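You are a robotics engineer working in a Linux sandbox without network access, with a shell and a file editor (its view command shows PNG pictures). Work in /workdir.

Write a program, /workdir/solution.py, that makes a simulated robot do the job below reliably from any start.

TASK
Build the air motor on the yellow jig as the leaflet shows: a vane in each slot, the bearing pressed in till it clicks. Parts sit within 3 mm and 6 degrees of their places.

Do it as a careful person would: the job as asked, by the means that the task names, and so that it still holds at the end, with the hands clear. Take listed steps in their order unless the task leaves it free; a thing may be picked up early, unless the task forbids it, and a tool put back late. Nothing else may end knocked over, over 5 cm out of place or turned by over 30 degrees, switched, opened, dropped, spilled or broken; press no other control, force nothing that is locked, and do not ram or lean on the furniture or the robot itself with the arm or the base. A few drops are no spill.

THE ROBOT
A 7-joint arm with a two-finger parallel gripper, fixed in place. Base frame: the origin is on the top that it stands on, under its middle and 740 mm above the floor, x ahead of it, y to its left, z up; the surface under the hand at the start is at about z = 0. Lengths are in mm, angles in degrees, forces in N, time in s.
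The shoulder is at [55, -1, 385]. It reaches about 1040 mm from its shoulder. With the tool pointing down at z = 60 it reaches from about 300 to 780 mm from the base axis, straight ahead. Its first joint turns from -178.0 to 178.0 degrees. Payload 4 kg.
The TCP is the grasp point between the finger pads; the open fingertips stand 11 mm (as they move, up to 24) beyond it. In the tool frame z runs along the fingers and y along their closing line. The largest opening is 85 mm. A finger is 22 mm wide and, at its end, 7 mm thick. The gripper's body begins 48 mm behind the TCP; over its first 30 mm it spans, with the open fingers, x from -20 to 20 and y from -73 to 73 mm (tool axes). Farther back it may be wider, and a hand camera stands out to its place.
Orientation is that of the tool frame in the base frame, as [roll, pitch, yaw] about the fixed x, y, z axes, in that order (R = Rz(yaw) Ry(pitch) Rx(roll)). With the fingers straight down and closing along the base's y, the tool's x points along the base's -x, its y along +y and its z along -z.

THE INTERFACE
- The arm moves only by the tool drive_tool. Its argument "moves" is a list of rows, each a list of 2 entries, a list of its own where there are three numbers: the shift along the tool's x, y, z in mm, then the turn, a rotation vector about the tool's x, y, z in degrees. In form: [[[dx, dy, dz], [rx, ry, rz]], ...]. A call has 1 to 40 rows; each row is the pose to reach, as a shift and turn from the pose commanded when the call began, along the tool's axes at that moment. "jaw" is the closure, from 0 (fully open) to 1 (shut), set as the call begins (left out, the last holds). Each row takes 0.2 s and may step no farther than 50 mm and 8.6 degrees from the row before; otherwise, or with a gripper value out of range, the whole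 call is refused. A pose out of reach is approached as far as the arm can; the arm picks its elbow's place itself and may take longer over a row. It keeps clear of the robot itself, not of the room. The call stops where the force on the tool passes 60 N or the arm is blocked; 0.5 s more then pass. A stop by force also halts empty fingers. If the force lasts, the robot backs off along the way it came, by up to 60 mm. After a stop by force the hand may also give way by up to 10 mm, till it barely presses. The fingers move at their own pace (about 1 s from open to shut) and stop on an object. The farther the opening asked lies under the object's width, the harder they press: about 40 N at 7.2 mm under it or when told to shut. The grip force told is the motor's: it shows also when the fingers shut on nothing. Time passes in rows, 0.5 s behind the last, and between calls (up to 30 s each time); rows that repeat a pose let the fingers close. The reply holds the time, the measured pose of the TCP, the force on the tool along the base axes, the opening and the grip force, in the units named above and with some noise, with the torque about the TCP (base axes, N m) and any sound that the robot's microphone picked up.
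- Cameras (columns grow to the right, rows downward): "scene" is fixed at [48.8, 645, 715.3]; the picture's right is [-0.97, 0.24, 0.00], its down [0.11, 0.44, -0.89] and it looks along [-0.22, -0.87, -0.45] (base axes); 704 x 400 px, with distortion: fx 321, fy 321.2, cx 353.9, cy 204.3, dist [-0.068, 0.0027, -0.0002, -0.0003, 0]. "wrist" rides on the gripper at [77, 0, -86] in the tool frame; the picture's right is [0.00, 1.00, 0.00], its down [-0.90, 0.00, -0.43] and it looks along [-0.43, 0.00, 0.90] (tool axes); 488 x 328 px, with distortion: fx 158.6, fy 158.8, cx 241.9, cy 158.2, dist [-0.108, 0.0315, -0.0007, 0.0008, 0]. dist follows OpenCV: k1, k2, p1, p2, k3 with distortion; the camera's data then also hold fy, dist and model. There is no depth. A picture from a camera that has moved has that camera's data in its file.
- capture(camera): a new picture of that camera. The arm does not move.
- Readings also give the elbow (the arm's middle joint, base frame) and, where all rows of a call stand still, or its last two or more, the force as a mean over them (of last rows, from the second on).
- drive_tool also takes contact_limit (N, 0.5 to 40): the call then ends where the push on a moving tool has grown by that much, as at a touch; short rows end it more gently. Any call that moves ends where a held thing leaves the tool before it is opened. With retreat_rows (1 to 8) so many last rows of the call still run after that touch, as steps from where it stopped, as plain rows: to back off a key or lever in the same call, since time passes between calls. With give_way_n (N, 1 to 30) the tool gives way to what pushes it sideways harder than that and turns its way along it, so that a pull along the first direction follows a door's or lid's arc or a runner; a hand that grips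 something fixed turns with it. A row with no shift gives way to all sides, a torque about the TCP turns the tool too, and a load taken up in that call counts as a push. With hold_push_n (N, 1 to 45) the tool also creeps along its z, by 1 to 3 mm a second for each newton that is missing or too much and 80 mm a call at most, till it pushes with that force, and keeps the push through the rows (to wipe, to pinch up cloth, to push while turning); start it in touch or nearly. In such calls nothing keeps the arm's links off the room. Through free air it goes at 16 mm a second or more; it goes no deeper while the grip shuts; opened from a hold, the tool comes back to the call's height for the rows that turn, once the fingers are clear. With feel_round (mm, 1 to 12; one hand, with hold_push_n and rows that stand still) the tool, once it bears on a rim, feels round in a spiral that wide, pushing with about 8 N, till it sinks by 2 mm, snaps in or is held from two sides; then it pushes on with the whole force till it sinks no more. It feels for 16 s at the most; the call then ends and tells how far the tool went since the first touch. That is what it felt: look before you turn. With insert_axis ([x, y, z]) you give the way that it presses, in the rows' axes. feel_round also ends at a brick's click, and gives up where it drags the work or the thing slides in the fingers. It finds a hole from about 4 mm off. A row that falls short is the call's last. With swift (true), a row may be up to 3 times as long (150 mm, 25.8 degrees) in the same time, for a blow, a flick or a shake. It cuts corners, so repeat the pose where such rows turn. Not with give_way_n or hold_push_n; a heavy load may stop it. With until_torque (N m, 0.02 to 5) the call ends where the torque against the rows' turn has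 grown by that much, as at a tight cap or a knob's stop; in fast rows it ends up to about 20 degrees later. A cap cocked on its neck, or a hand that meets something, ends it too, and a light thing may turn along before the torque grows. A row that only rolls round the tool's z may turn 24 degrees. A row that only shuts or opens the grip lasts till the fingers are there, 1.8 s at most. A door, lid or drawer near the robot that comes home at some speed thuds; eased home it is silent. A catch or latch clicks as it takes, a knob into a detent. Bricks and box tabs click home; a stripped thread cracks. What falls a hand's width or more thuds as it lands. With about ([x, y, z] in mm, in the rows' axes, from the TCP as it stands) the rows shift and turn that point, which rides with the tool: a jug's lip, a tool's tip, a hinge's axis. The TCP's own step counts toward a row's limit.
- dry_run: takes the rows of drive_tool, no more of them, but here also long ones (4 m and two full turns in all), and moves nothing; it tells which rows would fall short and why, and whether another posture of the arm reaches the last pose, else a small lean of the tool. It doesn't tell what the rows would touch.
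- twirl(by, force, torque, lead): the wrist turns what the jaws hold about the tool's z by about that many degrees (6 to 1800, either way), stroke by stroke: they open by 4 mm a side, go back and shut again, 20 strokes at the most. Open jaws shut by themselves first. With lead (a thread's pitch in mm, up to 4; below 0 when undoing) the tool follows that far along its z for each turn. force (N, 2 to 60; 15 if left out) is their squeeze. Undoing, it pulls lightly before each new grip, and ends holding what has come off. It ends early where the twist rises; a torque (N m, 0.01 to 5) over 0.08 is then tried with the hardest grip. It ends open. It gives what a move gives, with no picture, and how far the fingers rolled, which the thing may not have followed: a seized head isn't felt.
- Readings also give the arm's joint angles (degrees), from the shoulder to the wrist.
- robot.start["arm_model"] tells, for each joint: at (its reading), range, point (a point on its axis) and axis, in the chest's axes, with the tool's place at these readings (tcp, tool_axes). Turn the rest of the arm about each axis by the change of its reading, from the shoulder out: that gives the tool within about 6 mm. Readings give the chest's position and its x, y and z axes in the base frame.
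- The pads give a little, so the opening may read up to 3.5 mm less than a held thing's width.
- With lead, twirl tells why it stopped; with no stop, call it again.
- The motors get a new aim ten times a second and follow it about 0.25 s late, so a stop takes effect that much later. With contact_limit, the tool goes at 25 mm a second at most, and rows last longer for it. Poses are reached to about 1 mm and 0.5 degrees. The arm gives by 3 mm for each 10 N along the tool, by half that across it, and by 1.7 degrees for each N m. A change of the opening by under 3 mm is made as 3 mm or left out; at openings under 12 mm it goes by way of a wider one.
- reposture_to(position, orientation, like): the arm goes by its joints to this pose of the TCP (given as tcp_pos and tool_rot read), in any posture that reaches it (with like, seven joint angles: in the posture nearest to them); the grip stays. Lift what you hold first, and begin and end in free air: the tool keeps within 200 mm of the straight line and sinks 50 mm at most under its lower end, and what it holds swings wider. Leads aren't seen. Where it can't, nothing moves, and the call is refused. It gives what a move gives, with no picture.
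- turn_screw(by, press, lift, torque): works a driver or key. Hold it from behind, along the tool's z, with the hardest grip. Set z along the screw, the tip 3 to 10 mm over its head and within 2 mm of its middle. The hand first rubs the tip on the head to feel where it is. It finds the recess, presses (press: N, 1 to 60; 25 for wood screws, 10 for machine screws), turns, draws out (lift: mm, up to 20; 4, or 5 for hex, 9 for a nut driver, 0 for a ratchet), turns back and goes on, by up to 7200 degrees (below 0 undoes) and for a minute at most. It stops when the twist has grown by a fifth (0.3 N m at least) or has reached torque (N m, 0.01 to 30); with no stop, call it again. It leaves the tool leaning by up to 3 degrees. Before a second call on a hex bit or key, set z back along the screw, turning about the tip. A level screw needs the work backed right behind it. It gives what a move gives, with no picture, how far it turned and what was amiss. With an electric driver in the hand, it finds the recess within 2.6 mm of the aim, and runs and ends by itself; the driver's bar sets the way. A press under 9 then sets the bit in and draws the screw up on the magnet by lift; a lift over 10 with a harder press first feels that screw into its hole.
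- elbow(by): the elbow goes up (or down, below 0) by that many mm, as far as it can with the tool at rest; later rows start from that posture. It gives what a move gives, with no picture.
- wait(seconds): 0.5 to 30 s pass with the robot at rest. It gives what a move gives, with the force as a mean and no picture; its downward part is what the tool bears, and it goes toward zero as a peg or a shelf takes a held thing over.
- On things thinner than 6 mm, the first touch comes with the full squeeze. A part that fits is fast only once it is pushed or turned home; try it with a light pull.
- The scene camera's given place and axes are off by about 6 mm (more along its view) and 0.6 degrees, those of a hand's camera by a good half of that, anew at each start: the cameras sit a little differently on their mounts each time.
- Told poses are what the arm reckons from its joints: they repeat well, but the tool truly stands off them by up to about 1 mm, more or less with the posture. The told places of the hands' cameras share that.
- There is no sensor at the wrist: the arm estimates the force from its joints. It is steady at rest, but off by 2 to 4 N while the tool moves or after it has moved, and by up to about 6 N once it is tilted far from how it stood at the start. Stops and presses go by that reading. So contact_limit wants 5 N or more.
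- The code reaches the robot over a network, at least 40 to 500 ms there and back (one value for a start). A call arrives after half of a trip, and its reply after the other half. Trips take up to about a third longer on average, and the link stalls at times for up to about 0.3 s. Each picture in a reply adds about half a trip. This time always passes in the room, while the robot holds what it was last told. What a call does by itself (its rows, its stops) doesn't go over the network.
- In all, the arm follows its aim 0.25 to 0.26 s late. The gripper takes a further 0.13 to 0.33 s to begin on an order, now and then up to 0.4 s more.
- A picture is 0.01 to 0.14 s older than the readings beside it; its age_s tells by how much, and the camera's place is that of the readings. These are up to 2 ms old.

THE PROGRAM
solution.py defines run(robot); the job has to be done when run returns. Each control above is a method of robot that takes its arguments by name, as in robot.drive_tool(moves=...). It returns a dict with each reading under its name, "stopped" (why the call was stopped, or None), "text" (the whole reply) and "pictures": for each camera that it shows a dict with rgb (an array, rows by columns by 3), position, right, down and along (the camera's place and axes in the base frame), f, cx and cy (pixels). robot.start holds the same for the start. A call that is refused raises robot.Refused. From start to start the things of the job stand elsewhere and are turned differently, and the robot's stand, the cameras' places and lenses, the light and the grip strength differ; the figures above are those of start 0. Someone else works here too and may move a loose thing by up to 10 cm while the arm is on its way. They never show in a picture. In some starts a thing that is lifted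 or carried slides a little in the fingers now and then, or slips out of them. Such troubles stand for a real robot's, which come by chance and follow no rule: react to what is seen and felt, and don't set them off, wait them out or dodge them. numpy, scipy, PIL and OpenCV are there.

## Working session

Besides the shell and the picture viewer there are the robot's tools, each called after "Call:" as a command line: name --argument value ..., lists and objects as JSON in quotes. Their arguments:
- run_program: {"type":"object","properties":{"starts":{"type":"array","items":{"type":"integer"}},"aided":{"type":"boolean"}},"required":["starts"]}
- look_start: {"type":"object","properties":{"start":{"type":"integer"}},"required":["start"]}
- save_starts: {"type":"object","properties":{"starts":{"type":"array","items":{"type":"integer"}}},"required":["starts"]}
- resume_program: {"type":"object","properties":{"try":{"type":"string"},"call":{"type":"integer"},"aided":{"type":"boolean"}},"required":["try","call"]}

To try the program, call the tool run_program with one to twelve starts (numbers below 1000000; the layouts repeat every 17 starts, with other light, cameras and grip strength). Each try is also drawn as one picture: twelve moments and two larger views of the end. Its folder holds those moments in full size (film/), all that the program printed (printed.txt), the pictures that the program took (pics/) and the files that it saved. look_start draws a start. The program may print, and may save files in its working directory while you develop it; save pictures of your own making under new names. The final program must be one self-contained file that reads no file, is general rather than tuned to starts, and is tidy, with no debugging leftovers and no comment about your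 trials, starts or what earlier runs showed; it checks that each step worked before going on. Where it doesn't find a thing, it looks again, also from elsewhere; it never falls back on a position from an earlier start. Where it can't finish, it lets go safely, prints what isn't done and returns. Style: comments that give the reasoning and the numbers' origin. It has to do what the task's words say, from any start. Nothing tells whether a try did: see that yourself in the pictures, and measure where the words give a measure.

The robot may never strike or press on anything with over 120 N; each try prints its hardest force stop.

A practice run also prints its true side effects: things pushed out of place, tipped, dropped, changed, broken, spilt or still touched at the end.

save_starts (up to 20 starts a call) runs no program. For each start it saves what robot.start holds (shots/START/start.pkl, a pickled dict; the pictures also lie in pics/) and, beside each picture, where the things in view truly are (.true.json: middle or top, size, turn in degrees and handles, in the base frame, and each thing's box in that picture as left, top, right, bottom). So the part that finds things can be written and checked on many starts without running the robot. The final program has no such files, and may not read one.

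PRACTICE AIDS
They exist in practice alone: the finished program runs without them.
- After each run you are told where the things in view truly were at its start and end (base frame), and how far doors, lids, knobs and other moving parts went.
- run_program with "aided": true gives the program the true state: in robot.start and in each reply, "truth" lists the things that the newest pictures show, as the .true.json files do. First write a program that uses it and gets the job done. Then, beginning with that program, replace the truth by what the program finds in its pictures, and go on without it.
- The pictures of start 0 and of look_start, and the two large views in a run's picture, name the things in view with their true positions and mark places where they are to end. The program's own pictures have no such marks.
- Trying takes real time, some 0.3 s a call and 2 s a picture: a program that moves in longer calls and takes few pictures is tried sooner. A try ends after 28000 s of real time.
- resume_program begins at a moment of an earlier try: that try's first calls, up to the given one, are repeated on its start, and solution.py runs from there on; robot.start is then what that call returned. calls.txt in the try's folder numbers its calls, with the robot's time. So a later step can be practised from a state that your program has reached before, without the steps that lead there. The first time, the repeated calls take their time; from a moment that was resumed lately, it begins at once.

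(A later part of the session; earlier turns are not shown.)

View /workdir/runs/063_start111/film.png

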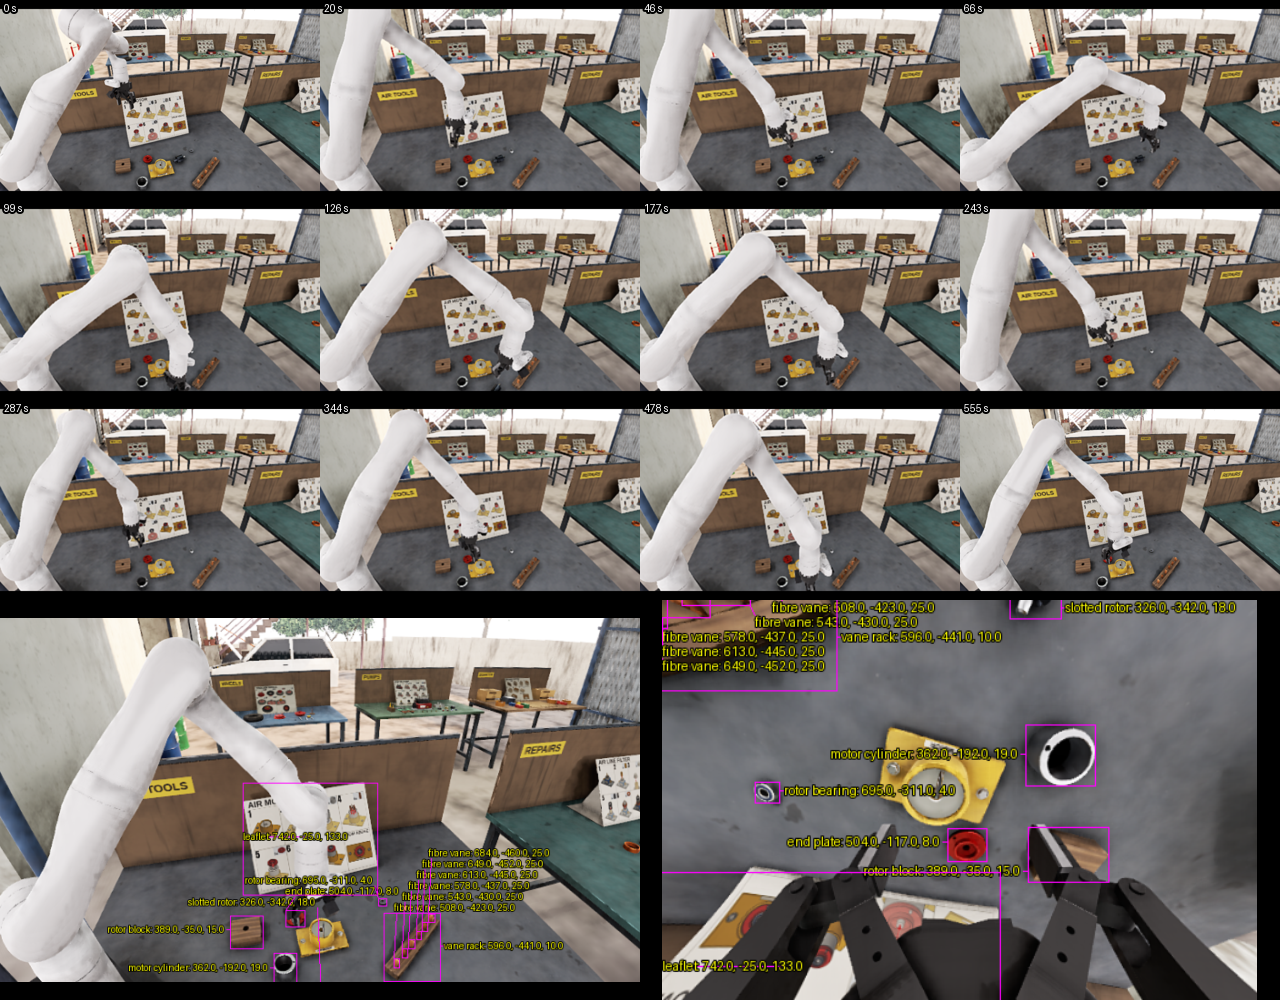

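```bash
cd /workdir && ls src dev && wc -l src/*.py && cat src/60_bench.py
```

```text
dev:
check.py
dv.py
e1.py
e10.py
e11.py
e12.py
e13.py
e14.py
e15.py
e16.py
e17.py
e18.py
e19.py
e2.py
e20.py
e21.py
e22.py
e23.py
e24.py
e25.py
e26.py
e3.py
e4.py
e5.py
e6.py
e7.py
e8.py
e9.py
ed.py
final.sh
final_a.py
fix1.pkl
hook.py
joints.py
lay.py
lib0.py
lib1.py
m.png
m1.png
mk.sh
mont.py
mount.txt
mount1.pkl
moved.py
moved2.py
ov.py
ov_s.png
ov_w.png
probe1.py
prof.pkl
prof2.pkl
radii.py
rot.txt
rotorjobs.pkl
seat.py
src_v1
src_v2
src_v3
src_v4
src_v5
src_v6
src_v7
strays.pkl
sum.py
sum2.py
t1.py
t10.py
t11.py
t12.py
t13.py
t14.py
t15.py
t16.py
t17.py
t18.py
t19.py
t2.py
t20.py
t21.py
t22.py
t23.py
t24.py
t25.py
t26.py
t27.py
t28.py
t29.py
t3.py
t30.py
t31.py
t32.py
t33.py
t34.py
t35.py
t36.py
t37.py
t38.py
t39.py
t4.py
t40.py
t41.py
t42.py
t43.py
t44.py
t45.py
t46.py
t47.py
t48.py
t49.py
t5.py
t50.py
t51.py
t52.py
t53.py
t54.py
t55.py
t56.py
t57.py
t58.py
t59.py
t6.py
t60.py
t61.py
t62.py
t63.py
t64.py
t65.py
t66.py
t67.py
t68.py
t69.py
t7.py
t70.py
t71.py
t72.py
t73.py
t8.py
var.py
vis0.py
yaws.py
yaws2.py

src:
10_head.py
20_view.py
30_jig.py
35_parts.py
36_kinds.py
37_chart.py
40_arm.py
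50_setup.py
60_bench.py
70_job.py
   190 src/10_head.py
   278 src/20_view.py
    95 src/30_jig.py
   105 src/35_parts.py
   222 src/36_kinds.py
   100 src/37_chart.py
   210 src/40_arm.py
    64 src/50_setup.py
   311 src/60_bench.py
   477 src/70_job.py
  2052 total


# ---------------------------------------------------------------- what is where

# Places in the jig's frame to look down on. From 280 mm a picture covers 800 by 550 and shows
# the bearing 15 pixels wide. The second round looks from in between and farther out.
SURVEYS = ([(-220, 60), (-220, -170), (-20, -170), (-20, 80), (180, 80), (180, -170), (360, -150), (360, 80)],
           [(-300, 120), (-120, -50), (-150, -280), (80, -280), (80, -50), (80, 130), (280, -40),
            (300, -280), (440, -40)])
LEDGES = (0.0, JIG_BASE_TOP, RACK_TOP, BLOCK_TOP, MOTOR_FACE)  # the heights that a part may land on
ENOUGH = 0.58   # a share of fitting edge points; where there is no such thing, up to half fit by chance
BOARD_AT = Pose([0, 480, 0])    # the bench's back board begins 445 behind the jig and is under 400 high
BENCH_TOP = post(Pose(), 5000.0, -1.0)
STAND = post(Pose(), STAND_R + 27.0, 300.0)     # the arm refuses to bring the hand any nearer


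class Bench:
    """Knows where things were last seen, looks for them, and says which poses are free."""

    def __init__(self, arm):
        self.arm = arm
        self.jig = find_jig(arm)
        arm.tall = [Solid(self.jig @ BOARD_AT, (900, 50), 0.0, 400.0)]
        self.built = {}                 # kind: its pose in the motor
        self.guesses = {"rack": []}     # kind: where it may be, the likeliest pose first
        self.racked = set(range(6))     # the rack's slots that should still hold a vane
        self.left_at_jig = False        # a round part has left the hand there and not been seen since
        self.survey(SURVEYS[0])

    def survey(self, spots):
        """Charts the bench. The profiles are the parts' brightness from the middle outward."""
        views = [look_down_on(self.arm, self.jig([x, y, 0.0]), 280.0) for x, y in spots]
        self.ignore_racked(views)
        chart = Chart(views, self.jig)
        shaft_end = [(4.5, 180), (6, 100), (12, 50)]

        def upright(*looks):
            return [(score, standing(*point)) for score, point in chart.round_things(*looks)]
        found = {
            ROTOR: upright(ROTOR_LEN, "grey", shaft_end)
            + [(score, lying(point + ROTOR_R * UP, SHAFT_MIDDLE, 0.0, 0.0))
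               for score, point in chart.round_things(ROTOR_R, "grey", shaft_end)],
            CYLINDER: upright(CYLINDER_LEN, "grey", [(19, 20), (22, 80), (27, 150), (32, 85)])
            + upright(45.0, "grey", [(19, 160), (27, 100), (40, 80)]),      # on its side it is a bright patch
            PLATE: upright(BEARING_LEN, "red", [(27, 100), (35, 0)]),
            BEARING: upright(BEARING_LEN, "r", [(5.2, 30), (7.6, 160), (10.7, 80), (12.9, 160), (16, 90)]),
            VANE: [(score, lying(pose.p, VANE_LEN / 2, pose.yaw, 90.0)) for score, pose in
                   chart.oblong_things(chart.tinted(BEARING_LEN, 0.45, 0.15), VANE_LEN / 2, VANE_WIDTH / 2, 4)],
            "rack": chart.oblong_things(chart.tinted(RACK_TOP, 0.27, 0.15), *RACK_HALF),
            "block": chart.oblong_things(chart.tinted(BLOCK_TOP, 0.27, 0.15), *BLOCK_HALF)}
        log('survey', {getattr(k, 'name', k): [round(s, 2) for s, p in sorted(v, key=lambda f: -f[0])[:2]] for k, v in found.items() if k not in self.built})  # dev
        self.guesses = {kind: [pose for _, pose in sorted(scored, key=lambda f: -f[0])]
                        for kind, scored in found.items()}
        if chart.leaflet:   # 420 by 328, leaning back at 54 degrees; with a margin
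            sheet = chart.leaflet @ Pose(R=turn("x", 54.0)) @ Pose([0, 164, 0])
            self.arm.tall[1:] = [Solid(sheet, (210, 164), 15.0, 20.0)]

    def rack_slots(self):
        return [rack @ slot for rack in self.guesses["rack"][:1] for slot in RACK_SLOTS]

    def racked_vanes(self):
        return [slot for k, slot in enumerate(self.rack_slots()) if k in self.racked]

    def empty_slots(self):
        return [slot for k, slot in enumerate(self.rack_slots()) if k not in self.racked]

    def ignore_racked(self, views):
        """Strikes out the vanes in the rack, which would pass for vanes that have fallen."""
        for pose in self.racked_vanes():
            for view in views:
                view.ignore(pose(corners((-7.0, -3.5, RACK_TOP - RACK_FLOOR), (7.0, 3.5, VANE_LEN + 2.0))))

    def things(self, without=None):
        """All that stands on the bench, but for the part whose pose is `without`."""
        jig = self.jig
        solids = [Solid(jig, JIG_HALF, 0.0, JIG_BASE_TOP), post(jig, JIG_RIM_R, JIG_RIM_TOP),
                  post(jig @ Pose([0, -PIN_AT, 0]), 1.75, PIN_TOP), *self.arm.tall]
        solids += [post(jig @ Pose([x, 0, 0]), 8.0, 15.0) for x in (-50, 50)]       # its bolts
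        if self.left_at_jig:        # it may hang on the rotor or stand on top of it
            solids.append(post(jig, 55.0, MOTOR_FACE + CYLINDER_LEN + 4.0))
        solids += [Solid(block, BLOCK_HALF, 2.0, BLOCK_TOP) for block in self.guesses["block"][:1]]
        solids += [Solid(rack, RACK_HALF, 0.5, RACK_TOP) for rack in self.guesses["rack"][:1]]
        parts = [(kind, pose) for kind in (ROTOR, CYLINDER, PLATE, BEARING)
                 for pose in ([self.built[kind]] if kind in self.built else self.guesses[kind][:1])]
        for kind, pose in parts + [(VANE, pose) for pose in self.racked_vanes()]:
            if without is None or np.linalg.norm(pose.p - without.p) > 1.0:
                solids += solids_of(kind, pose)
        return solids

    def solids(self, without=None):
        return [BENCH_TOP, STAND] + self.things(without)

    def views_of(self, point, count=2):
        """Close pictures of a point from different sides. They are taken about 30 degrees off
        the vertical, as the metal parts mirror the dark gripper when seen from straight above."""
        solids, options = self.solids(), []
        for tilt, ahead in ((0, 3), (10, 13), (-10, -7), (20, 20), (-20, -17), (-30, -22), (30, 20), (40, 20)):
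            for twist in range(-120, 121, 30):
                for distance in range(160, 290, 10):
                    pose = viewpoint(point, distance, twist, tilt, ahead)
                    if (within_reach(pose) and self.arm.raised(pose, ROTOR_LEN + 5.0).p[2] == pose.p[2]
                            and gap(pose(hand_points(JAW_SPAN)), solids) > 30.0):
                        hidden = gap(np.linspace(point, pose(CAMERA_AT), 20)[3:], solids) < 5.0
                        options.append((strain(pose) + abs(tilt) / 5 + distance / 20 + 10 * hidden, twist, pose))
                        break
        views, twists = [], []
        for _ in range(count if options else 0):
            _, twist, pose = min(options, key=lambda o: o[0] + sum(max(90 - abs(o[1] - t), 0) / 10 for t in twists))
            self.arm.travel(pose, jaw=0.0)
            views.append(self.arm.look())
            twists.append(twist)
        return views

    def measure(self, kind, guess, enough=ENOUGH):
        """The thing's pose from close pictures, or None if it isn't near the guess. A round part
        that fits only half well is looked at again, from more sides. The plain rack has to fit better."""
        if kind == "rack":
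            views = self.views_of(guess(RACK_TOP * UP))
            pose, share = measure_rack(views, guess) if views else (None, 0.0)
            log('measure rack', pose.p, round(pose.yaw, 1), 'share %.2f' % share)  # dev
            return pose if share > 0.75 else None
        point = kind.middle(guess) + 5.0 * UP if kind is VANE else guess((kind.length - 8.0) * UP)
        for count in (3,) if kind is VANE else (2, 4):
            views = self.views_of(point, count)
            if not views:
                return None
            if kind is VANE:
                self.ignore_racked(views)
                edges = ON_JIG_VANE_EDGES if apart(point, self.jig.p) < np.hypot(*JIG_HALF) else VANE_EDGES
                fits = measure_fallen_vane(views, edges, kind.middle(guess), self.things())
                fits.append(measure_standing_vane(views, edges, point))
                fits += [measure_racked_vane(views, slot) for slot in self.empty_slots() if apart(slot.p, point) < 30.0]
            else:
                fits = measure_round(views, kind, np.r_[point[:2], kind.hull(guess)[:, 2].min()])
            pose, share = max(fits, key=lambda found: found[1])
            log('measure', kind.name, kind.middle(pose), round(pose.yaw, 1), 'share %.2f' % share, 'tilt %.0f roll %.0f' % (np.degrees(np.arccos(pose.R[2, 2].clip(-1, 1))), np.degrees(np.arcsin(min(abs(pose.R[2, 0]), 1)))) * int(pose.R[2, 2] < .999), truth(views[-1], kind, pose), [round(s, 2) for p, s in fits])  # dev
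            if not 0.42 < share <= enough:
                break
        return pose if share > enough else None

    def searches(self, kind):
        """The places to look for a thing, each with the share of fitting edges that will do there:
        where it was last seen, then where new surveys suggest. A part that is home in the motor,
        or stuck above that, would show in no survey. But among the motor's many circles up to 0.62
        fit by chance, so a doubtful fit counts there only after the bench has been searched."""
        on_jig = [self.jig.at_height(kind.home + rise) for rise in (0.0, 24.0) if self.left_at_jig]
        yield from [(guess, 0.7) for guess in on_jig] + [(guess, ENOUGH) for guess in self.guesses[kind][:5]]
        for spots in SURVEYS:
            self.survey(spots)
            yield from [(guess, ENOUGH) for guess in self.guesses[kind][:5] + on_jig]

    def locate(self, kind):
        for guess, enough in self.searches(kind):
            pose = self.measure(kind, guess, enough)
            if pose:
                self.guesses[kind], self.left_at_jig = [pose], False
                return pose
        raise Stuck("can't find the " + getattr(kind, "name", kind))

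    def free_spot(self, near):
        """The place with most room round it, well within reach and close to `near`."""
        solids = self.things()
        spots = [self.jig([x, y, 0.0]) for x in range(-200, 301, 20) for y in range(-240, 141, 20)]
        return max((spot for spot in spots if 380.0 < apart(spot, SHOULDER) < 560.0),
                   key=lambda spot: min(gap(spot[None], solids), 90.0) - 0.05 * apart(spot, near))


def warmth_on_motor(views, face, points):
    """For each view, how much warmer than the cylinder's steel these points are, as a share of
    the steel's brightness: about -0.05 for an empty slot, 0.2 to 0.5 for a vane, 0 if hidden."""
    steel, warmth = face + 25.0 * towards(np.arange(0, 360, 10)), []
    for view in views:
        red, blue = (np.median(view.sample(channel, view.project(steel))) for channel in "rb")
        warmth.append(view.values("r", points) / red - view.values("b", points) / blue)
    return np.nan_to_num(warmth)


def vane_in_slot(views, face, yaw):
    """The radius of the middle of the vane in this slot of the rotor, or None if it is empty.
    Where the shaft hides its inner end, or its outer end is seen from the side, that end seems
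    farther out; so the view that shows an end nearest counts, and even that by 0.3 too far."""
    radii, ends = np.arange(6.0, 24.0, 0.5), []
    for warmth in warmth_on_motor(views, face, face + np.outer(radii, towards(yaw))):
        level = warmth[(radii >= 13.0) & (radii <= 16.5)].mean()    # any vane covers this stretch
        if level > 0.1:
            ends.append(radii[warmth > level / 2][[0, -1]])
    return np.min(ends, 0).mean() - 0.3 if ends else None


def settled(kind, pose):
    """Pictures tell heights only to about 2 mm, so a part that is that near to a ledge rests on it."""
    lowest = kind.hull(pose)[:, 2].min()
    sink = min((lowest - top for top in LEDGES), key=abs)
    return pose.shifted(-sink * UP) if abs(sink) < 3.5 else pose


def measure_rack(views, guess):
    poses = [standing(*guess.p, guess.yaw + d) for d in (-4, -2, 0, 2, 4)]
    return fit_standing(views, RACK_EDGES, scan(views, RACK_EDGES, poses, 12.0, 1.5)[0])


def measure_racked_vane(views, slot):
    """The slot gives the pose. With next to nothing to search, far fewer edges fit by chance
    than in the other fits (a quarter at most), which the added share makes up for."""
    pose, _ = scan(views, RACKED_VANE_EDGES, [slot], 2.0, 0.5)
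    return slot, fit_standing(views, RACKED_VANE_EDGES, pose, spin=3.0)[1] + 0.15


def measure_standing_vane(views, edges, near):
    """A vane that slips out just above a ledge may stay on its end. A survey smears it, so the
    search is wide. This fit has to be clearly better than that of a vane in the rack."""
    poses = [standing(*near[:2], z, yaw) for z in LEDGES for yaw in range(0, 180, 20)]
    pose, _ = scan(views, edges, poses, 40.0, 2.5, span=2.0)
    poses = [standing(*pose.p[:2], z, yaw) for z in LEDGES for yaw in range(0, 180, 6)]
    pose, share = fit_standing(views, edges, scan(views, edges, poses, 4.0, 1.0)[0])
    return pose, share - 0.1


def over_ground(kind, poses, ground, rises):
    return [pose.shifted(ground + (rise - kind.hull(pose)[:, 2].min()) * UP) for pose in poses for rise in rises]


def best_turn(views, kind, edges, pose, reach):
    poses = [pose @ standing(*ORIGIN, yaw) for yaw in range(0, kind.period, 5)]
    return scan(views, edges, poses, reach, 0.75)[0]


def fit_level(views, kind, edges, pose):
    """Fits a part that doesn't lean, and its height too unless it is down on the bench."""
    pose, share = fit_standing(views, edges, pose, rise=4.0)
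    return fit_standing(views, edges, settled(kind, pose)) if kind.hull(pose)[:, 2].min() < 12.0 else (pose, share)


def measure_upright(views, kind, ground):
    """The part may stand higher than guessed: on the jig's base, or not quite home."""
    edges, fits = kind.looks[0].edges, []
    for rise in (0.0, 4.0, 8.0):
        poses = [standing(*ground + rise * UP, k * kind.period / 8) for k in range(8)]
        pose, _ = scan(views, edges, poses, 12.0, 1.5)
        fits.append(fit_level(views, kind, edges, best_turn(views, kind, edges, pose, 1.5)))
    return fits


def measure_tumbled(views, kind, look, ground):
    """A part that has about this look may rest on something or lean on it. Gives a level fit
    and a leaning one, which has to be clearly better to count, being so much freer."""
    edges, pivot = look.edges, np.vstack([edge.points for edge in look.edges])[:, 2].mean() * UP
    level, _ = scan(views, edges, over_ground(kind, look.poses, ground, range(0, 25, 6)), 18.0, 2.25, span=1.5)
    poses = [level.swung([x, y, 0], pivot).shifted(rise * UP) for rise in (-4, 0, 4)
             for x in range(-40, 41, 8) for y in range(-40, 41, 8) if np.hypot(x, y) < 42]
    pose, _ = scan(views, edges, poses, 6.0, 1.5, span=1.5)
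    pose, share = fit_free(views, edges, best_turn(views, kind, edges, pose, 3.0), pivot[2])
    axis = pose.R[:, 2]
    lean = wrap(np.degrees(np.arccos(axis[2].clip(-1.0, 1.0))), 90.0)
    level = settled(kind, pose.swung(-lean * towards(bearing_of(axis) + 90.0), pivot))
    level, level_share = fit_level(views, kind, edges, best_turn(views, kind, edges, level, 3.0))
    return [(level, level_share + look.credit), (pose, share + look.credit - 0.1)]


def shaft_shine(views, pose):
    """How bright it is where this pose puts the rotor's shaft. The shaft's bare steel shows
    at 170 to 280; the dark pinion at 80 upright, and at up to 140 lying down."""
    points = [[x, y, z] for x in (-2, 2) for y in (-2, 2) for z in np.linspace(ROTOR_FACE + 5, ROTOR_LEN, 6)]
    return np.percentile(np.nan_to_num([view.values("r", pose(points)) for view in views]), 80)


def right_way_round(views, fits):
    """A rotor's edges fit nearly as well end for end, so its bright shaft has to decide.
    If the best fit has it lying the wrong way round, it is measured anew from its other end."""
    def is_reversed(pose):
        return is_lying(pose) and shaft_shine(views, pose @ ROTOR_REVERSED) > shaft_shine(views, pose)

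    best, _ = max(fits, key=lambda found: found[1])
    if is_reversed(best):
        shaft = (best @ ROTOR_REVERSED)(SHAFT_MIDDLE * UP)
        fits = measure_tumbled(views, ROTOR, ROTOR.looks[1], np.r_[shaft[:2], ROTOR.hull(best)[:, 2].min()])
    return [(pose, share if shaft_shine(views, pose) > 140.0 and not is_reversed(pose) else 0.0)
            for pose, share in fits]


def measure_round(views, kind, ground):
    """Goes on to the less likely looks only while the part isn't plain to see. The order also
    matters because an upright plate has all the edges of an overturned one."""
    fits = measure_upright(views, kind, ground)
    for look in kind.looks:
        if max(share for _, share in fits) < 0.75:
            fits += measure_tumbled(views, kind, look, ground)
    return right_way_round(views, fits) if kind is ROTOR else fits


def measure_fallen_vane(views, edges, near, things):
    """It may lie on top of one of the things, or lean on it with one end. Gives a fit for it
    lying flat and one for it on edge."""
    half, ground = VANE_LEN / 2, MOTOR_FACE if near[2] > JIG_RIM_TOP else 0.0
    poses = [lying(np.array([near[0], near[1], ground + z]), half, a, 90.0)
             for z in range(2, 35, 4) for a in range(0, 180, 9)]
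    pose, _ = scan(views, edges, poses, 15.0, 2.5, span=2.0)
    middle, direction, fits = VANE.middle(pose), bearing_of(pose.R[:, 2]), []
    for roll in (90.0, 0.0):
        poses = [lying(middle + z * UP, half, direction + a, roll, pitch)
                 for z in (-6, -3, 0, 3) for a in (-4, 0, 4) for pitch in range(-50, 51, 10)]
        pose, _ = scan(views, edges, poses, 3.0, 1.5, span=1.5)
        pose, _ = fit_free(views, edges, pose, half, (3, 3, 3), (5, 5, 0.1))
        upward = pose.R[:, 2] * np.sign(pose.R[2, 2])
        pitch = np.degrees(np.arcsin(upward[2]))
        # With nothing near to hold it up it lies on the bench, though shadow may hide its lower part.
        alone = gap(pose(np.linspace(ORIGIN, VANE_LEN * UP, 9)) * (1, 1, 0), things) > 8.0
        pose = lying(VANE.middle(pose), half, bearing_of(upward), roll, 0.0 if alone or pitch < 7.0 else pitch)
        pose = pose.shifted(-VANE.hull(pose)[:, 2].min() * UP) if alone else settled(VANE, pose)
        fits.append(fit_standing(views, edges, pose, spin=5.0))
    return fits
```

```bash
cd /workdir && cat src/70_job.py
```

```text
# ---------------------------------------------------------------- handling

# Where to try a vane, along and across its slot. The steps are smaller than the play that
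# it has even where the bore is narrowest: about 2 along the slot and 1 across it.
TAPS = sorted(((1.3 * i, 0.8 * j) for i in range(-2, 3) for j in range(-3, 4)),
              key=lambda tap: np.hypot(*tap))[:21]
# How far a free vane creeps outward while the rotor turns by so many degrees, at any speed; from pictures.
CREEP = {0: 0.0, 60: 1.4, 120: 3.3, 180: 5.0}


def crowding(pose, grip, solids):
    """The cost of a hand pose for the little room round it; infinite if there is none."""
    room = gap(pose(hand_points(grip.width, grip.opening)), solids)
    return np.inf if room < 2.0 else 0.7 * max(10.0 - room, 0.0)


def plan(grips, pose, goals, solids):
    """The best grip for bringing a part from its pose to one of the goals, and that goal; or None."""
    options = []
    for grip in grips:
        cost = grip.cost + strain(pose @ grip.pose)
        if np.isfinite(cost):
            options += [(cost + strain(goal @ grip.pose), grip, goal) for goal in goals]
    best, least, at_pick = None, np.inf, {}
    for cost, grip, goal in sorted(options, key=lambda option: option[0]):
        if cost >= least:       # crowding, which is slow to work out, can only add to it
            break
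        if id(grip) not in at_pick:
            at_pick[id(grip)] = crowding(pose @ grip.pose, grip, solids)
        cost += at_pick[id(grip)]
        if cost < least:
            cost += crowding(goal @ grip.pose, grip, solids)
        if cost < least:
            best, least = (grip, goal), cost
    return best


class Fitter:
    """Takes parts from the bench and puts them into the motor."""

    def __init__(self, arm):
        self.arm = arm
        self.bench = Bench(arm)
        self.kind = self.grip = self.origin = None  # the part in hand, and where it was taken
        self.held = None                            # its pose in the tool frame
        self.missed = None                          # where a vane was last reached for in vain
        self.failures = []                          # the tool's poses in which a grip has failed
        self.drags = []                             # where a vane has been drawn from, and which way
        self.lost = 0                               # fallen vanes that are left till the last

    def holding(self):
        return self.held is not None and abs(self.arm.opening - self.grip.width) < min(2.5, self.grip.width / 2)

    def check_hold(self):
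        if not self.holding():
            raise Trouble("the %s is not in the fingers" % self.kind.name)

    def hold_as(self, held):
        self.held, self.arm.load = held, self.kind.hull(held)

    def take(self, kind, pose, grip):
        arm, goal = self.arm, pose @ grip.pose
        self.kind, self.grip, self.origin = kind, grip, pose
        arm.travel(arm.raised(goal), jaw=closure(grip.opening))
        if kind is VANE and is_lying(pose):
            goal = goal.shifted(-1.5 * UP)      # so low a thing is only caught with the tips on the bench
        left = arm.lower(goal)
        log('take: left %.1f' % left, 'err', arm.pose.p - goal.p, 'F', arm.reply['wrist_force'])  # dev
        if left > 2.5:
            raise Missed("the fingers met something on the way to the " + kind.name)
        arm.jaws(0.0)
        held = arm.pose.inverse() @ pose
        # The fingers have pushed the part to their middle.
        self.hold_as(held.shifted([0.0, -kind.middle(held)[1], 0.0]))
        log('  shut', arm.opening)  # dev
        if not self.holding():
            raise Missed("the fingers didn't shut on the " + kind.name)
        if kind is not VANE and is_upright(pose):       # of others too little shows between the fingers
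            self.look_at_grip()

    def look_at_grip(self):
        """Measures the part anew where it stands, as the fingers may have pushed it."""
        view, tool, edges = self.arm.look(), self.arm.pose, self.kind.looks[0].edges
        pose, share = fit_standing([view], edges, scan([view], edges, [tool @ self.held], 3.0, 0.5)[0], spin=3.0)
        log('  hold first share %.2f' % share, truth(view, self.kind, pose))  # dev
        if share > 0.6:
            self.hold_as(tool.inverse() @ pose)

    def look_at_hold(self):
        """Sees whether the part has slid down between the pads or pivoted on them. Up in the air
        one picture is less sure, so only a clear change counts. A pivoted part is known to
        2 degrees but only to several mm: enough to set it down and take it anew."""
        view, tool, kind = self.arm.look(), self.arm.pose, self.kind
        expected, closing, edges = tool @ self.held, tool.R[:, 1], kind.looks[0].edges

        def slid_from(poses, step):
            pose, _ = scan([view], edges, poses, 12.0, step, axes=np.array([UP, 0.1 * closing]))
            return fit_free([view], edges, pose, kind.length, (0.7, 0.7, 2.0), (1.0, 1.0, 2.0))
        pivots = [self.held.inverse()((tip_reach(self.grip.width) - back) * UP) * UP for back in (0, 8, 16)]
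        pivoted, pivoted_share = slid_from([expected.swung(angle * closing, pivot) for pivot in pivots
                                            for angle in range(-40, 41, 4) if abs(angle) > 8], 1.0)
        pose, share = slid_from([expected], 0.5)
        log('  hold hover share %.2f / %.2f' % (share, pivoted_share), 'shift', tool.R.T @ (pose.p - expected.p), 'pivot', rotation_vector(pivoted.R @ expected.R.T) @ closing, truth(view, kind, expected))  # dev
        view.meta(kind.name, expected)  # dev
        if pivoted_share > max(share + 0.18, 0.6):
            self.hold_as(tool.inverse() @ pivoted)
            raise Trouble("the %s has turned in the fingers" % kind.name)
        if share > 0.5 and np.linalg.norm(kind.middle(pose) - kind.middle(expected)) > 2.0:
            self.hold_as(tool.inverse() @ pose)

    def carry(self, goal):
        """Brings the held part over a goal, and checks that it came along."""
        self.arm.carry(goal @ self.held.inverse(), self.bench.things(without=self.origin))
        self.check_hold()

    def let_go(self):
        """Opens and rises, and notes where to look for the part."""
        arm, bench, kind = self.arm, self.bench, self.kind
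        bench.guesses[kind] = [arm.pose @ self.held if self.holding() else self.origin]
        bench.left_at_jig = kind is not VANE and self.held is not None and apart(arm.pose.p, bench.jig.p) < 80.0
        self.held, arm.load = None, np.zeros((0, 3))
        arm.jaws(self.grip.opening)
        arm.move(arm.raised(arm.aim))

    def set_down(self, goal):
        self.carry(goal)
        self.arm.lower(goal.shifted(-2.0 * UP) @ self.held.inverse())
        self.let_go()

    def back_out(self):
        """After a failure, a part that is still held goes back to where it was, or else straight down."""
        arm = self.arm
        if self.holding():
            with suppress(Trouble):
                return self.set_down(self.origin)
        if self.holding():
            arm.lower(arm.aim.shifted(-arm.aim(arm.load)[:, 2].min() * UP))
        self.let_go()

    def set_in(self, goal):
        """Lowers the part to its goal. Where it comes to bear on a rim, the hand feels round."""
        arm, kind = self.arm, self.kind
        # Brought in a little to the back, the rotor need not be lifted over the dowel pin.
        self.carry(goal.shifted(20.0 * self.bench.jig.R[:, 1]) if kind is ROTOR else goal)
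        for spin in (0.0, 2.5, -2.5):
            target = goal @ standing(0, 0, -1.5, spin) @ self.held.inverse()
            left = arm.lower(target) - 1.5
            log('set_in', kind.name, spin, 'left %.1f' % left, 'err', (arm.pose.p - target.p)[:2], 'F', arm.reply['wrist_force'])  # dev
            for _ in range(2):
                if left > 2.5 and self.holding():
                    arm.feel_round(3.0, 8.0)
                    before, left = left, arm.pose.p[2] - target.p[2] - 1.5
                    log('  left %.1f' % left, 'err', (arm.pose.p - target.p)[:2])  # dev
                    if before - left < 2.0:
                        break
            self.check_hold()
            if left < 2.5:
                return self.let_go()
            arm.lift(4.0)
            self.look_at_hold()
        raise Trouble("the %s doesn't go in" % kind.name)

    def tap_in(self, goal):
        """Tries a vane at a slot and, while it lands on the lip, a little to each side."""
        arm = self.arm
        self.carry(goal)
        for along, across in TAPS:
            target = goal @ Pose([along, across, 0.0]) @ self.held.inverse()
            left = arm.lower(target)
            log('tap', (along, across), 'z %.0f' % goal.p[2], 'left %.1f' % left, 'F', goal.R.T @ arm.reply['wrist_force'])  # dev
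            self.check_hold()
            if left < 5.0:      # on the lip it would be 9 at least
                return self.let_go()
            arm.lift(3.0)
        raise Trouble("the vane doesn't go into its slot")

    def resting_poses(self, kind, pose):
        """Where a part can be put down to take it anew: a vane from the rack in another of its
        slots, anything else as it lies or stands now, but turned every way on a free spot."""
        bench = self.bench
        if kind is VANE and pose.R[2, 2] > 0.99:
            return [slot @ standing(0, 0, 0, yaw) for slot in bench.empty_slots() for yaw in (0, 180)]
        middle = kind.middle(pose)
        spot = bench.free_spot(middle) + (middle[2] - kind.hull(pose)[:, 2].min()) * UP
        return [standing(*spot, angle) @ pose.shifted(-middle) for angle in range(0, 360, 30)]

    def righted_poses(self, kind, pose):
        """Where to stand up a part that has tumbled. An overturned plate can't be turned all the
        way; let go at 70 degrees from flat, as low as the camera allows, it tips the rest."""
        poses, rise = [standing(*ORIGIN, yaw) for yaw in ALL_ROUND], 0.0
        if is_overturned(pose):
            poses = [swing @ Pose(R=turn("y", 180.0 - FLIP)) @ spin for swing in poses[::2] for spin in poses]
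            rise = 22.0
        return over_ground(kind, poses, self.bench.free_spot(kind.middle(pose)), [rise])

    def grips(self, kind, pose):
        """The grips on a part. Those like one that has failed cost more, and are given up after
        three times. One whose closing line slopes costs more too, as the hand comes straight down."""
        def extra(tool):
            failed = sum(not differ(tool, other, 12.0, 25.0) for other in self.failures)
            return (8.0 * failed if failed < 3 else np.inf) + 40.0 * abs(tool.R[2, 1])
        return [grip._replace(cost=grip.cost + extra(pose @ grip.pose)) for grip in grips_on(kind, pose)]

    def route(self, kind, pose, goals):
        """A grip and one of the goals; or, if no grip serves both for taking the part and for
        putting it in, a grip and a place to rest it where one does. None if neither exists."""
        solids = self.bench.solids(without=pose)
        grips = self.grips(kind, pose)
        return (plan(grips, pose, goals, solids)
                or plan(grips, pose, [rest for rest in self.resting_poses(kind, pose)
                                      if plan(self.grips(kind, rest), rest, goals, solids)], solids))

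    def bring(self, kind, pose, route):
        """Takes a part and puts it at the route's end; if that fails, back on the bench."""
        if not route:
            raise Trouble("there is no room to take hold of the " + kind.name)
        grip, goal = route
        log('route', kind.name, 'w', grip.width, grip.opening, 'to', goal.p, [(round(twist_of(p @ grip.pose)), round(heading_and_tilt(p @ grip.pose)[1])) for p in (pose, goal)])  # dev
        try:
            self.take(kind, pose, grip)
        except Trouble:
            self.failures.append(pose @ grip.pose)
            self.let_go()
            raise
        try:
            if kind is VANE and abs(goal.R[2, 2]) > 0.99:
                self.tap_in(goal)
            elif apart(goal.p, self.bench.jig.p) < 1.0:
                self.set_in(goal)
            else:
                self.set_down(goal)
        except Trouble:
            self.back_out()
            raise

    # ------------------------------------------------------------ the leaflet's steps

    def is_home(self, kind, pose):
        """A part gets this far down only with the pin and the shaft through their holes,
        so its height tells more than its turn, which the pin's end makes hard to see."""
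        return (is_upright(pose) and apart(pose.p, self.bench.jig.p) < 3.5
                and kind.home - 3.5 < pose.p[2] < kind.release + 2.5)

    def fit_part(self, kind):
        """Brings a round part to the jig, until close pictures show it in its place."""
        bench = self.bench
        goals = [bench.jig @ standing(0, 0, kind.release, yaw) for yaw in range(0, 360, kind.period)]
        for attempt in range(14):
            try:
                pose = bench.locate(kind)
                if self.is_home(kind, pose):
                    bench.built[kind] = standing(*bench.jig(kind.home * UP), pose.yaw)
                    return
                if kind is CYLINDER and attempt and is_upright(pose) and pose.p[2] < JIG_FLOOR:
                    bench.guesses[ROTOR] = [bench.built.pop(ROTOR)]     # a fall may have knocked it out
                    self.fit_part(ROTOR)
                # A tumbled part is first stood up and measured anew; but not the rotor,
                # which would have to balance on its pinion.
                direct = is_upright(pose) or kind is ROTOR
                self.bring(kind, pose, self.route(kind, pose, goals if direct else self.righted_poses(kind, pose)))
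            except Trouble as trouble:
                print("trying again:", trouble)
        raise Stuck("the %s won't go into its place" % kind.name)

    def look_into_motor(self):
        """Gives a vane's place in each empty slot, for the rotor as it is turned now; each filled
        slot's direction with how far its vane has strayed outward; and the place of a vane
        that has fallen across the motor, or None."""
        bench = self.bench
        rotor = bench.built[ROTOR]
        views = bench.views_of(rotor(ROTOR_FACE * UP))
        poses = [standing(*rotor.p, rotor.yaw + d) for d in range(-30, 30, 4)]
        seen, share = fit_standing(views, FILLED_ROTOR_EDGES, scan(views, FILLED_ROTOR_EDGES, poses, 1.5, 0.75)[0])
        if share < 0.45:
            raise Trouble("the rotor's slots can't be made out")
        bench.built[ROTOR] = standing(*rotor.p, seen.yaw)
        # The rotor's play in the jig is about as large as the pictures' error, so both count alike.
        face = (rotor.p + seen.p) / 2 + ROTOR_FACE * UP
        slots, strays, spots = [], [], []
        for yaw in seen.yaw + np.arange(0.0, 360.0, 60.0):
            radius = vane_in_slot(views, face, yaw)
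            if radius is None:
                slots.append(standing(*face + VANE_PLACE * towards(yaw), yaw))
            else:
                strays.append((yaw, radius - VANE_PLACE))
            spots += [face + 14.0 * towards(yaw + 30.0), *face + 25.0 * towards(np.array([yaw, yaw + 30.0]))]
        litter = np.array(spots)[warmth_on_motor(views, face, spots + VANE_THICK * UP).min(0) > 0.25]
        log('motor', (bench.jig.inverse() @ seen).p[:2], 'yaw %.1f' % wrap(seen.yaw - bench.jig.yaw, 60), 'share %.2f' % share, 'litter', len(litter), ['%d:%.1f' % ((y - bench.jig.yaw) % 360, s + VANE_PLACE) for y, s in strays], vanes_in(views, bench.jig))  # dev
        return slots, strays, litter.mean(0) if len(litter) else None

    def play(self, yaw):
        """How far the bore lets a vane stray outward in a slot that points this way."""
        return BORE_R + BORE_SHIFT * towards(yaw) @ self.bench.jig.R[:, 1] - VANE_PLACE - VANE_WIDTH / 2

    def drag(self, pose):
        """Draws a fallen vane 35 mm into the open, under the shut fingertips. If it is still
        where it was drawn from before, something held it back, so another way is taken."""
        arm, solids, middle = self.arm, self.bench.solids(), VANE.middle(pose)
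        hull = VANE.hull(pose)
        body = np.linspace(hull[::2], hull[1::2], 7).reshape(-1, 3)
        body[:, 2] = hull[:, 2].min() + VANE_THICK      # so that what it lies on doesn't count

        def room(way):
            tried = sum(apart(middle, place) < 10.0 and apart(way, other) < 30.0 for place, other in self.drags)
            return (sum(gap(body + share * way, solids) for share in (0.15, 0.5, 1.0))
                    - 0.1 * abs(apart(pose.p + way, SHOULDER) - 470.0) - 30.0 * tried)
        way = max(35.0 * towards(np.array(ALL_ROUND, float)), key=room)
        self.drags.append((middle, way))
        route = plan(list(presses_on(pose)), pose, [pose.shifted(way)], solids)
        if not route:
            raise Trouble("there is no room to get at the fallen vane")
        start = pose @ route[0].pose
        arm.travel(arm.raised(start), jaw=1.0)
        arm.lower(start.shifted(-6.0 * UP))
        log('drag', way, 'lean %.0f' % heading_and_tilt(start)[1], 'left %.1f' % (arm.pose.p[2] - start.p[2]))  # dev
        arm.wipe(way, 8.0)
        log('  dragged', arm.pose.p - start.p, arm.reply['wrist_force'], arm.reply['stopped'])  # dev
        arm.move(arm.raised(arm.aim))
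        log('  err', arm.pose.p - arm.aim.p)  # dev
        self.bench.guesses[VANE] = [route[1], pose]

    def bring_vane(self, pose, route):
        """Brings a vane along its route. If there is none, or if this vane has been missed
        at this same place before, a lying one is drawn elsewhere first."""
        bench, middle = self.bench, VANE.middle(pose)
        again = self.missed is not None and np.linalg.norm(middle - self.missed) < 4.0
        bench.guesses[VANE], self.missed = [pose], None
        if is_lying(pose) and (again or not route):
            return self.drag(pose)
        slot = {k for k, place in enumerate(bench.rack_slots()) if np.linalg.norm(place.p - pose.p) < 1.0}
        try:
            self.bring(VANE, pose, route)
        except Missed:
            self.missed = middle
            if not again:       # the rack may just have been moved
                slot = set()
            raise
        finally:
            bench.racked -= slot

    def clear_motor(self, place):
        """Takes a vane that has fallen on the motor down to the bench."""
        pose = self.bench.measure(VANE, lying(place, VANE_LEN / 2, 0.0, 90.0))
        if pose:
            self.bring_vane(pose, plan(self.grips(VANE, pose), pose, self.resting_poses(VANE, pose),
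                                       self.bench.solids()))
        return bool(pose)

    def next_vane(self, needed):
        """A vane that has fallen goes first, as it may be in the way. If it isn't to be found,
        it is looked for again when the rack is empty."""
        bench = self.bench
        if len(bench.racked) + self.lost < needed or not bench.racked:
            try:
                return bench.locate(VANE)
            except Stuck:
                if not bench.racked:
                    raise
                self.lost += 1
                bench.locate("rack")
        # The roomy slots come first and get the nearest vanes: only an upright hand can nip them.
        return min(bench.racked_vanes(), key=lambda vane: apart(vane.p, SHOULDER))

    def fit_vane(self, slots):
        """Brings one vane to one of these slots, or a step on the way there."""
        bench = self.bench
        bench.locate("rack")
        slots = sorted(slots, key=lambda slot: self.play(slot.yaw))
        choices = [slot.at_height(VANE.release) for slot in slots]
        pose = self.next_vane(len(slots))
        if not is_lying(pose) and self.play(slots[-1].yaw) > 2.5:
            choices.insert(0, slots[-1].at_height(LOW_RELEASE))
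        routes = (self.route(VANE, pose, [slot @ standing(0, 0, 0, yaw) @ end for yaw in (0, 180)
                                          for end in (Pose(), END_FOR_END)]) for slot in choices)
        self.bring_vane(pose, next(filter(None, routes), None))
        bench.guesses[VANE] = [pose for pose in bench.guesses[VANE] if apart(pose.p, bench.jig.p) > BORE_R]

    def tucking_turn(self, strays):
        """A vane that has bounced outward can't be gripped again, but the bore pushes it back in
        when the rotor takes it to the narrow side. Gives the turn that does most for the worst
        vane. One that seems under 2 out is surely within 3, as pictures tell this to about 0.5."""
        def worst(angle):
            return max(min(stray + CREEP[abs(angle)], self.play(yaw + angle)) for yaw, stray in strays)
        if not strays or worst(0) < 2.0:
            return 0
        return min(range(-180, 181, 60), key=lambda angle: worst(angle) + 0.2 * (angle != 0))

    def turn_rotor(self, angle):
        """Turns the rotor by its shaft. Open by 16, the fingers pass inside the dowel pin.
        The shaft lags by about 3 in 100. Vanes that rub on the bore end askew in their slots,
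        so the turn goes 3 degrees too far and comes back, which sets them straight."""
        arm, top = self.arm, self.bench.built[ROTOR](ROTOR_LEN * UP)
        start = hand(top + (tip_reach(2 * SHAFT_R) - 10.0) * UP, bearing_of(top - SHOULDER) + 180.0 - angle / 2)
        arm.travel(arm.raised(start), jaw=closure(16.0))
        try:
            if arm.lower(start) > 2.5:
                raise Trouble("the fingers met something on the way to the shaft")
            arm.jaws(0.0)
            log('turn %.0f' % angle, 'w', arm.opening, 'err', arm.pose.p - start.p, 'F', arm.reply['wrist_force'], arm.reply['ft_torque'])  # dev
            extra = np.copysign(3.0, angle)
            for spin in (1.03 * angle + extra, -extra):
                end = Pose(start.p, turn("z", spin) @ arm.aim.R)
                arm.drive(rows(arm.aim, end, 20.0, spin) + [end], until_torque=0.4)
                log('  turned', arm.pose.p - start.p, round(wrap(arm.pose.yaw - end.yaw), 1), 'F', arm.reply['wrist_force'], arm.reply['ft_torque'])  # dev
        finally:
            arm.jaws(16.0)
            arm.move(arm.raised(arm.aim))

    def fit_vanes(self):
        """Fills the slots till the pictures show a vane in each, and in its place. The rotor is
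        kept within 2 degrees of its place, since the vanes' own play adds up to 4 to that."""
        bench = self.bench
        for _ in range(40):
            try:
                slots, strays, litter = self.look_into_motor()
                askew = wrap(bench.built[ROTOR].yaw - bench.jig.yaw, 60.0)
                tuck = self.tucking_turn(strays)
                if litter is not None and self.clear_motor(litter):
                    continue
                if tuck or abs(askew) > 2.0:
                    self.turn_rotor(tuck - askew)
                elif slots:
                    self.fit_vane(slots)
                else:
                    if max(stray for _, stray in strays) > 3.0:
                        print("Not done: a vane stands out of its slot by over 3 mm, and can't be tucked in.")
                    return
            except Trouble as trouble:
                print("trying again:", trouble)
        raise Stuck("not all six vanes are in")

    def press_bearing(self):
        """Presses with a fingertip on either side of the shaft, till the bearing clicks."""
        arm, opening = self.arm, 15.0
        top = self.bench.jig((MOTOR_FACE + PLATE_LEN + tip_reach(opening)) * UP)
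        for twist in (0.0, 90.0, -45.0):
            home = hand(top, bearing_of(top - SHOULDER) + 180.0 + twist)
            arm.travel(arm.raised(home), jaw=closure(opening))
            arm.lower(home.shifted(-UP))
            log('press: touch %.1f' % (arm.pose.p[2] - home.p[2]), 'err', (arm.pose.p - home.p)[:2])  # dev
            clicked = self.push(home)
            arm.move(arm.raised(home))
            if clicked:
                return
        raise Stuck("the bearing doesn't click")

    def push(self, home):
        """The arm gives about 1 mm for 2 N, so aiming lower and lower raises the force slowly."""
        arm = self.arm
        for _ in range(20):
            step = arm.aim.inverse() @ home.at_height(arm.aim.p[2] - 2.0)
            arm.order(arm.robot.drive_tool, moves=[[step.p.tolist(), [0, 0, 0]]] * 3)
            arm.aim = arm.pose if arm.reply["stopped"] else arm.aim.shifted(arm.aim.R @ step.p)
            log('  push', arm.pose.p - home.p, arm.reply['wrist_force'], arm.reply.get('heard', ''))  # dev
            if "snap" in str(arm.reply.get("heard")):
                return True
            if arm.reply["stopped"] or abs(arm.reply["wrist_force"][2]) > 53.0:
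                break
        return False


def run(robot):
    arm = Arm(robot)
    todo = ["rotor", "cylinder", "vanes", "end plate", "bearing", "pressing the bearing in"]
    try:
        fitter = Fitter(arm)
        for step in (lambda: fitter.fit_part(ROTOR), lambda: fitter.fit_part(CYLINDER), fitter.fit_vanes,
                     lambda: fitter.fit_part(PLATE), lambda: fitter.fit_part(BEARING), fitter.press_bearing):
            step()
            todo.pop(0)
        print("All parts are in, and the bearing has clicked.")
    except Stuck as stuck:
        print("Stopped: %s. Not done: %s." % (stuck, ", ".join(todo)))
    with suppress(Trouble):
        arm.move(drawn_in(arm.raised(arm.aim, 200.0)), jaw=0.0)
```

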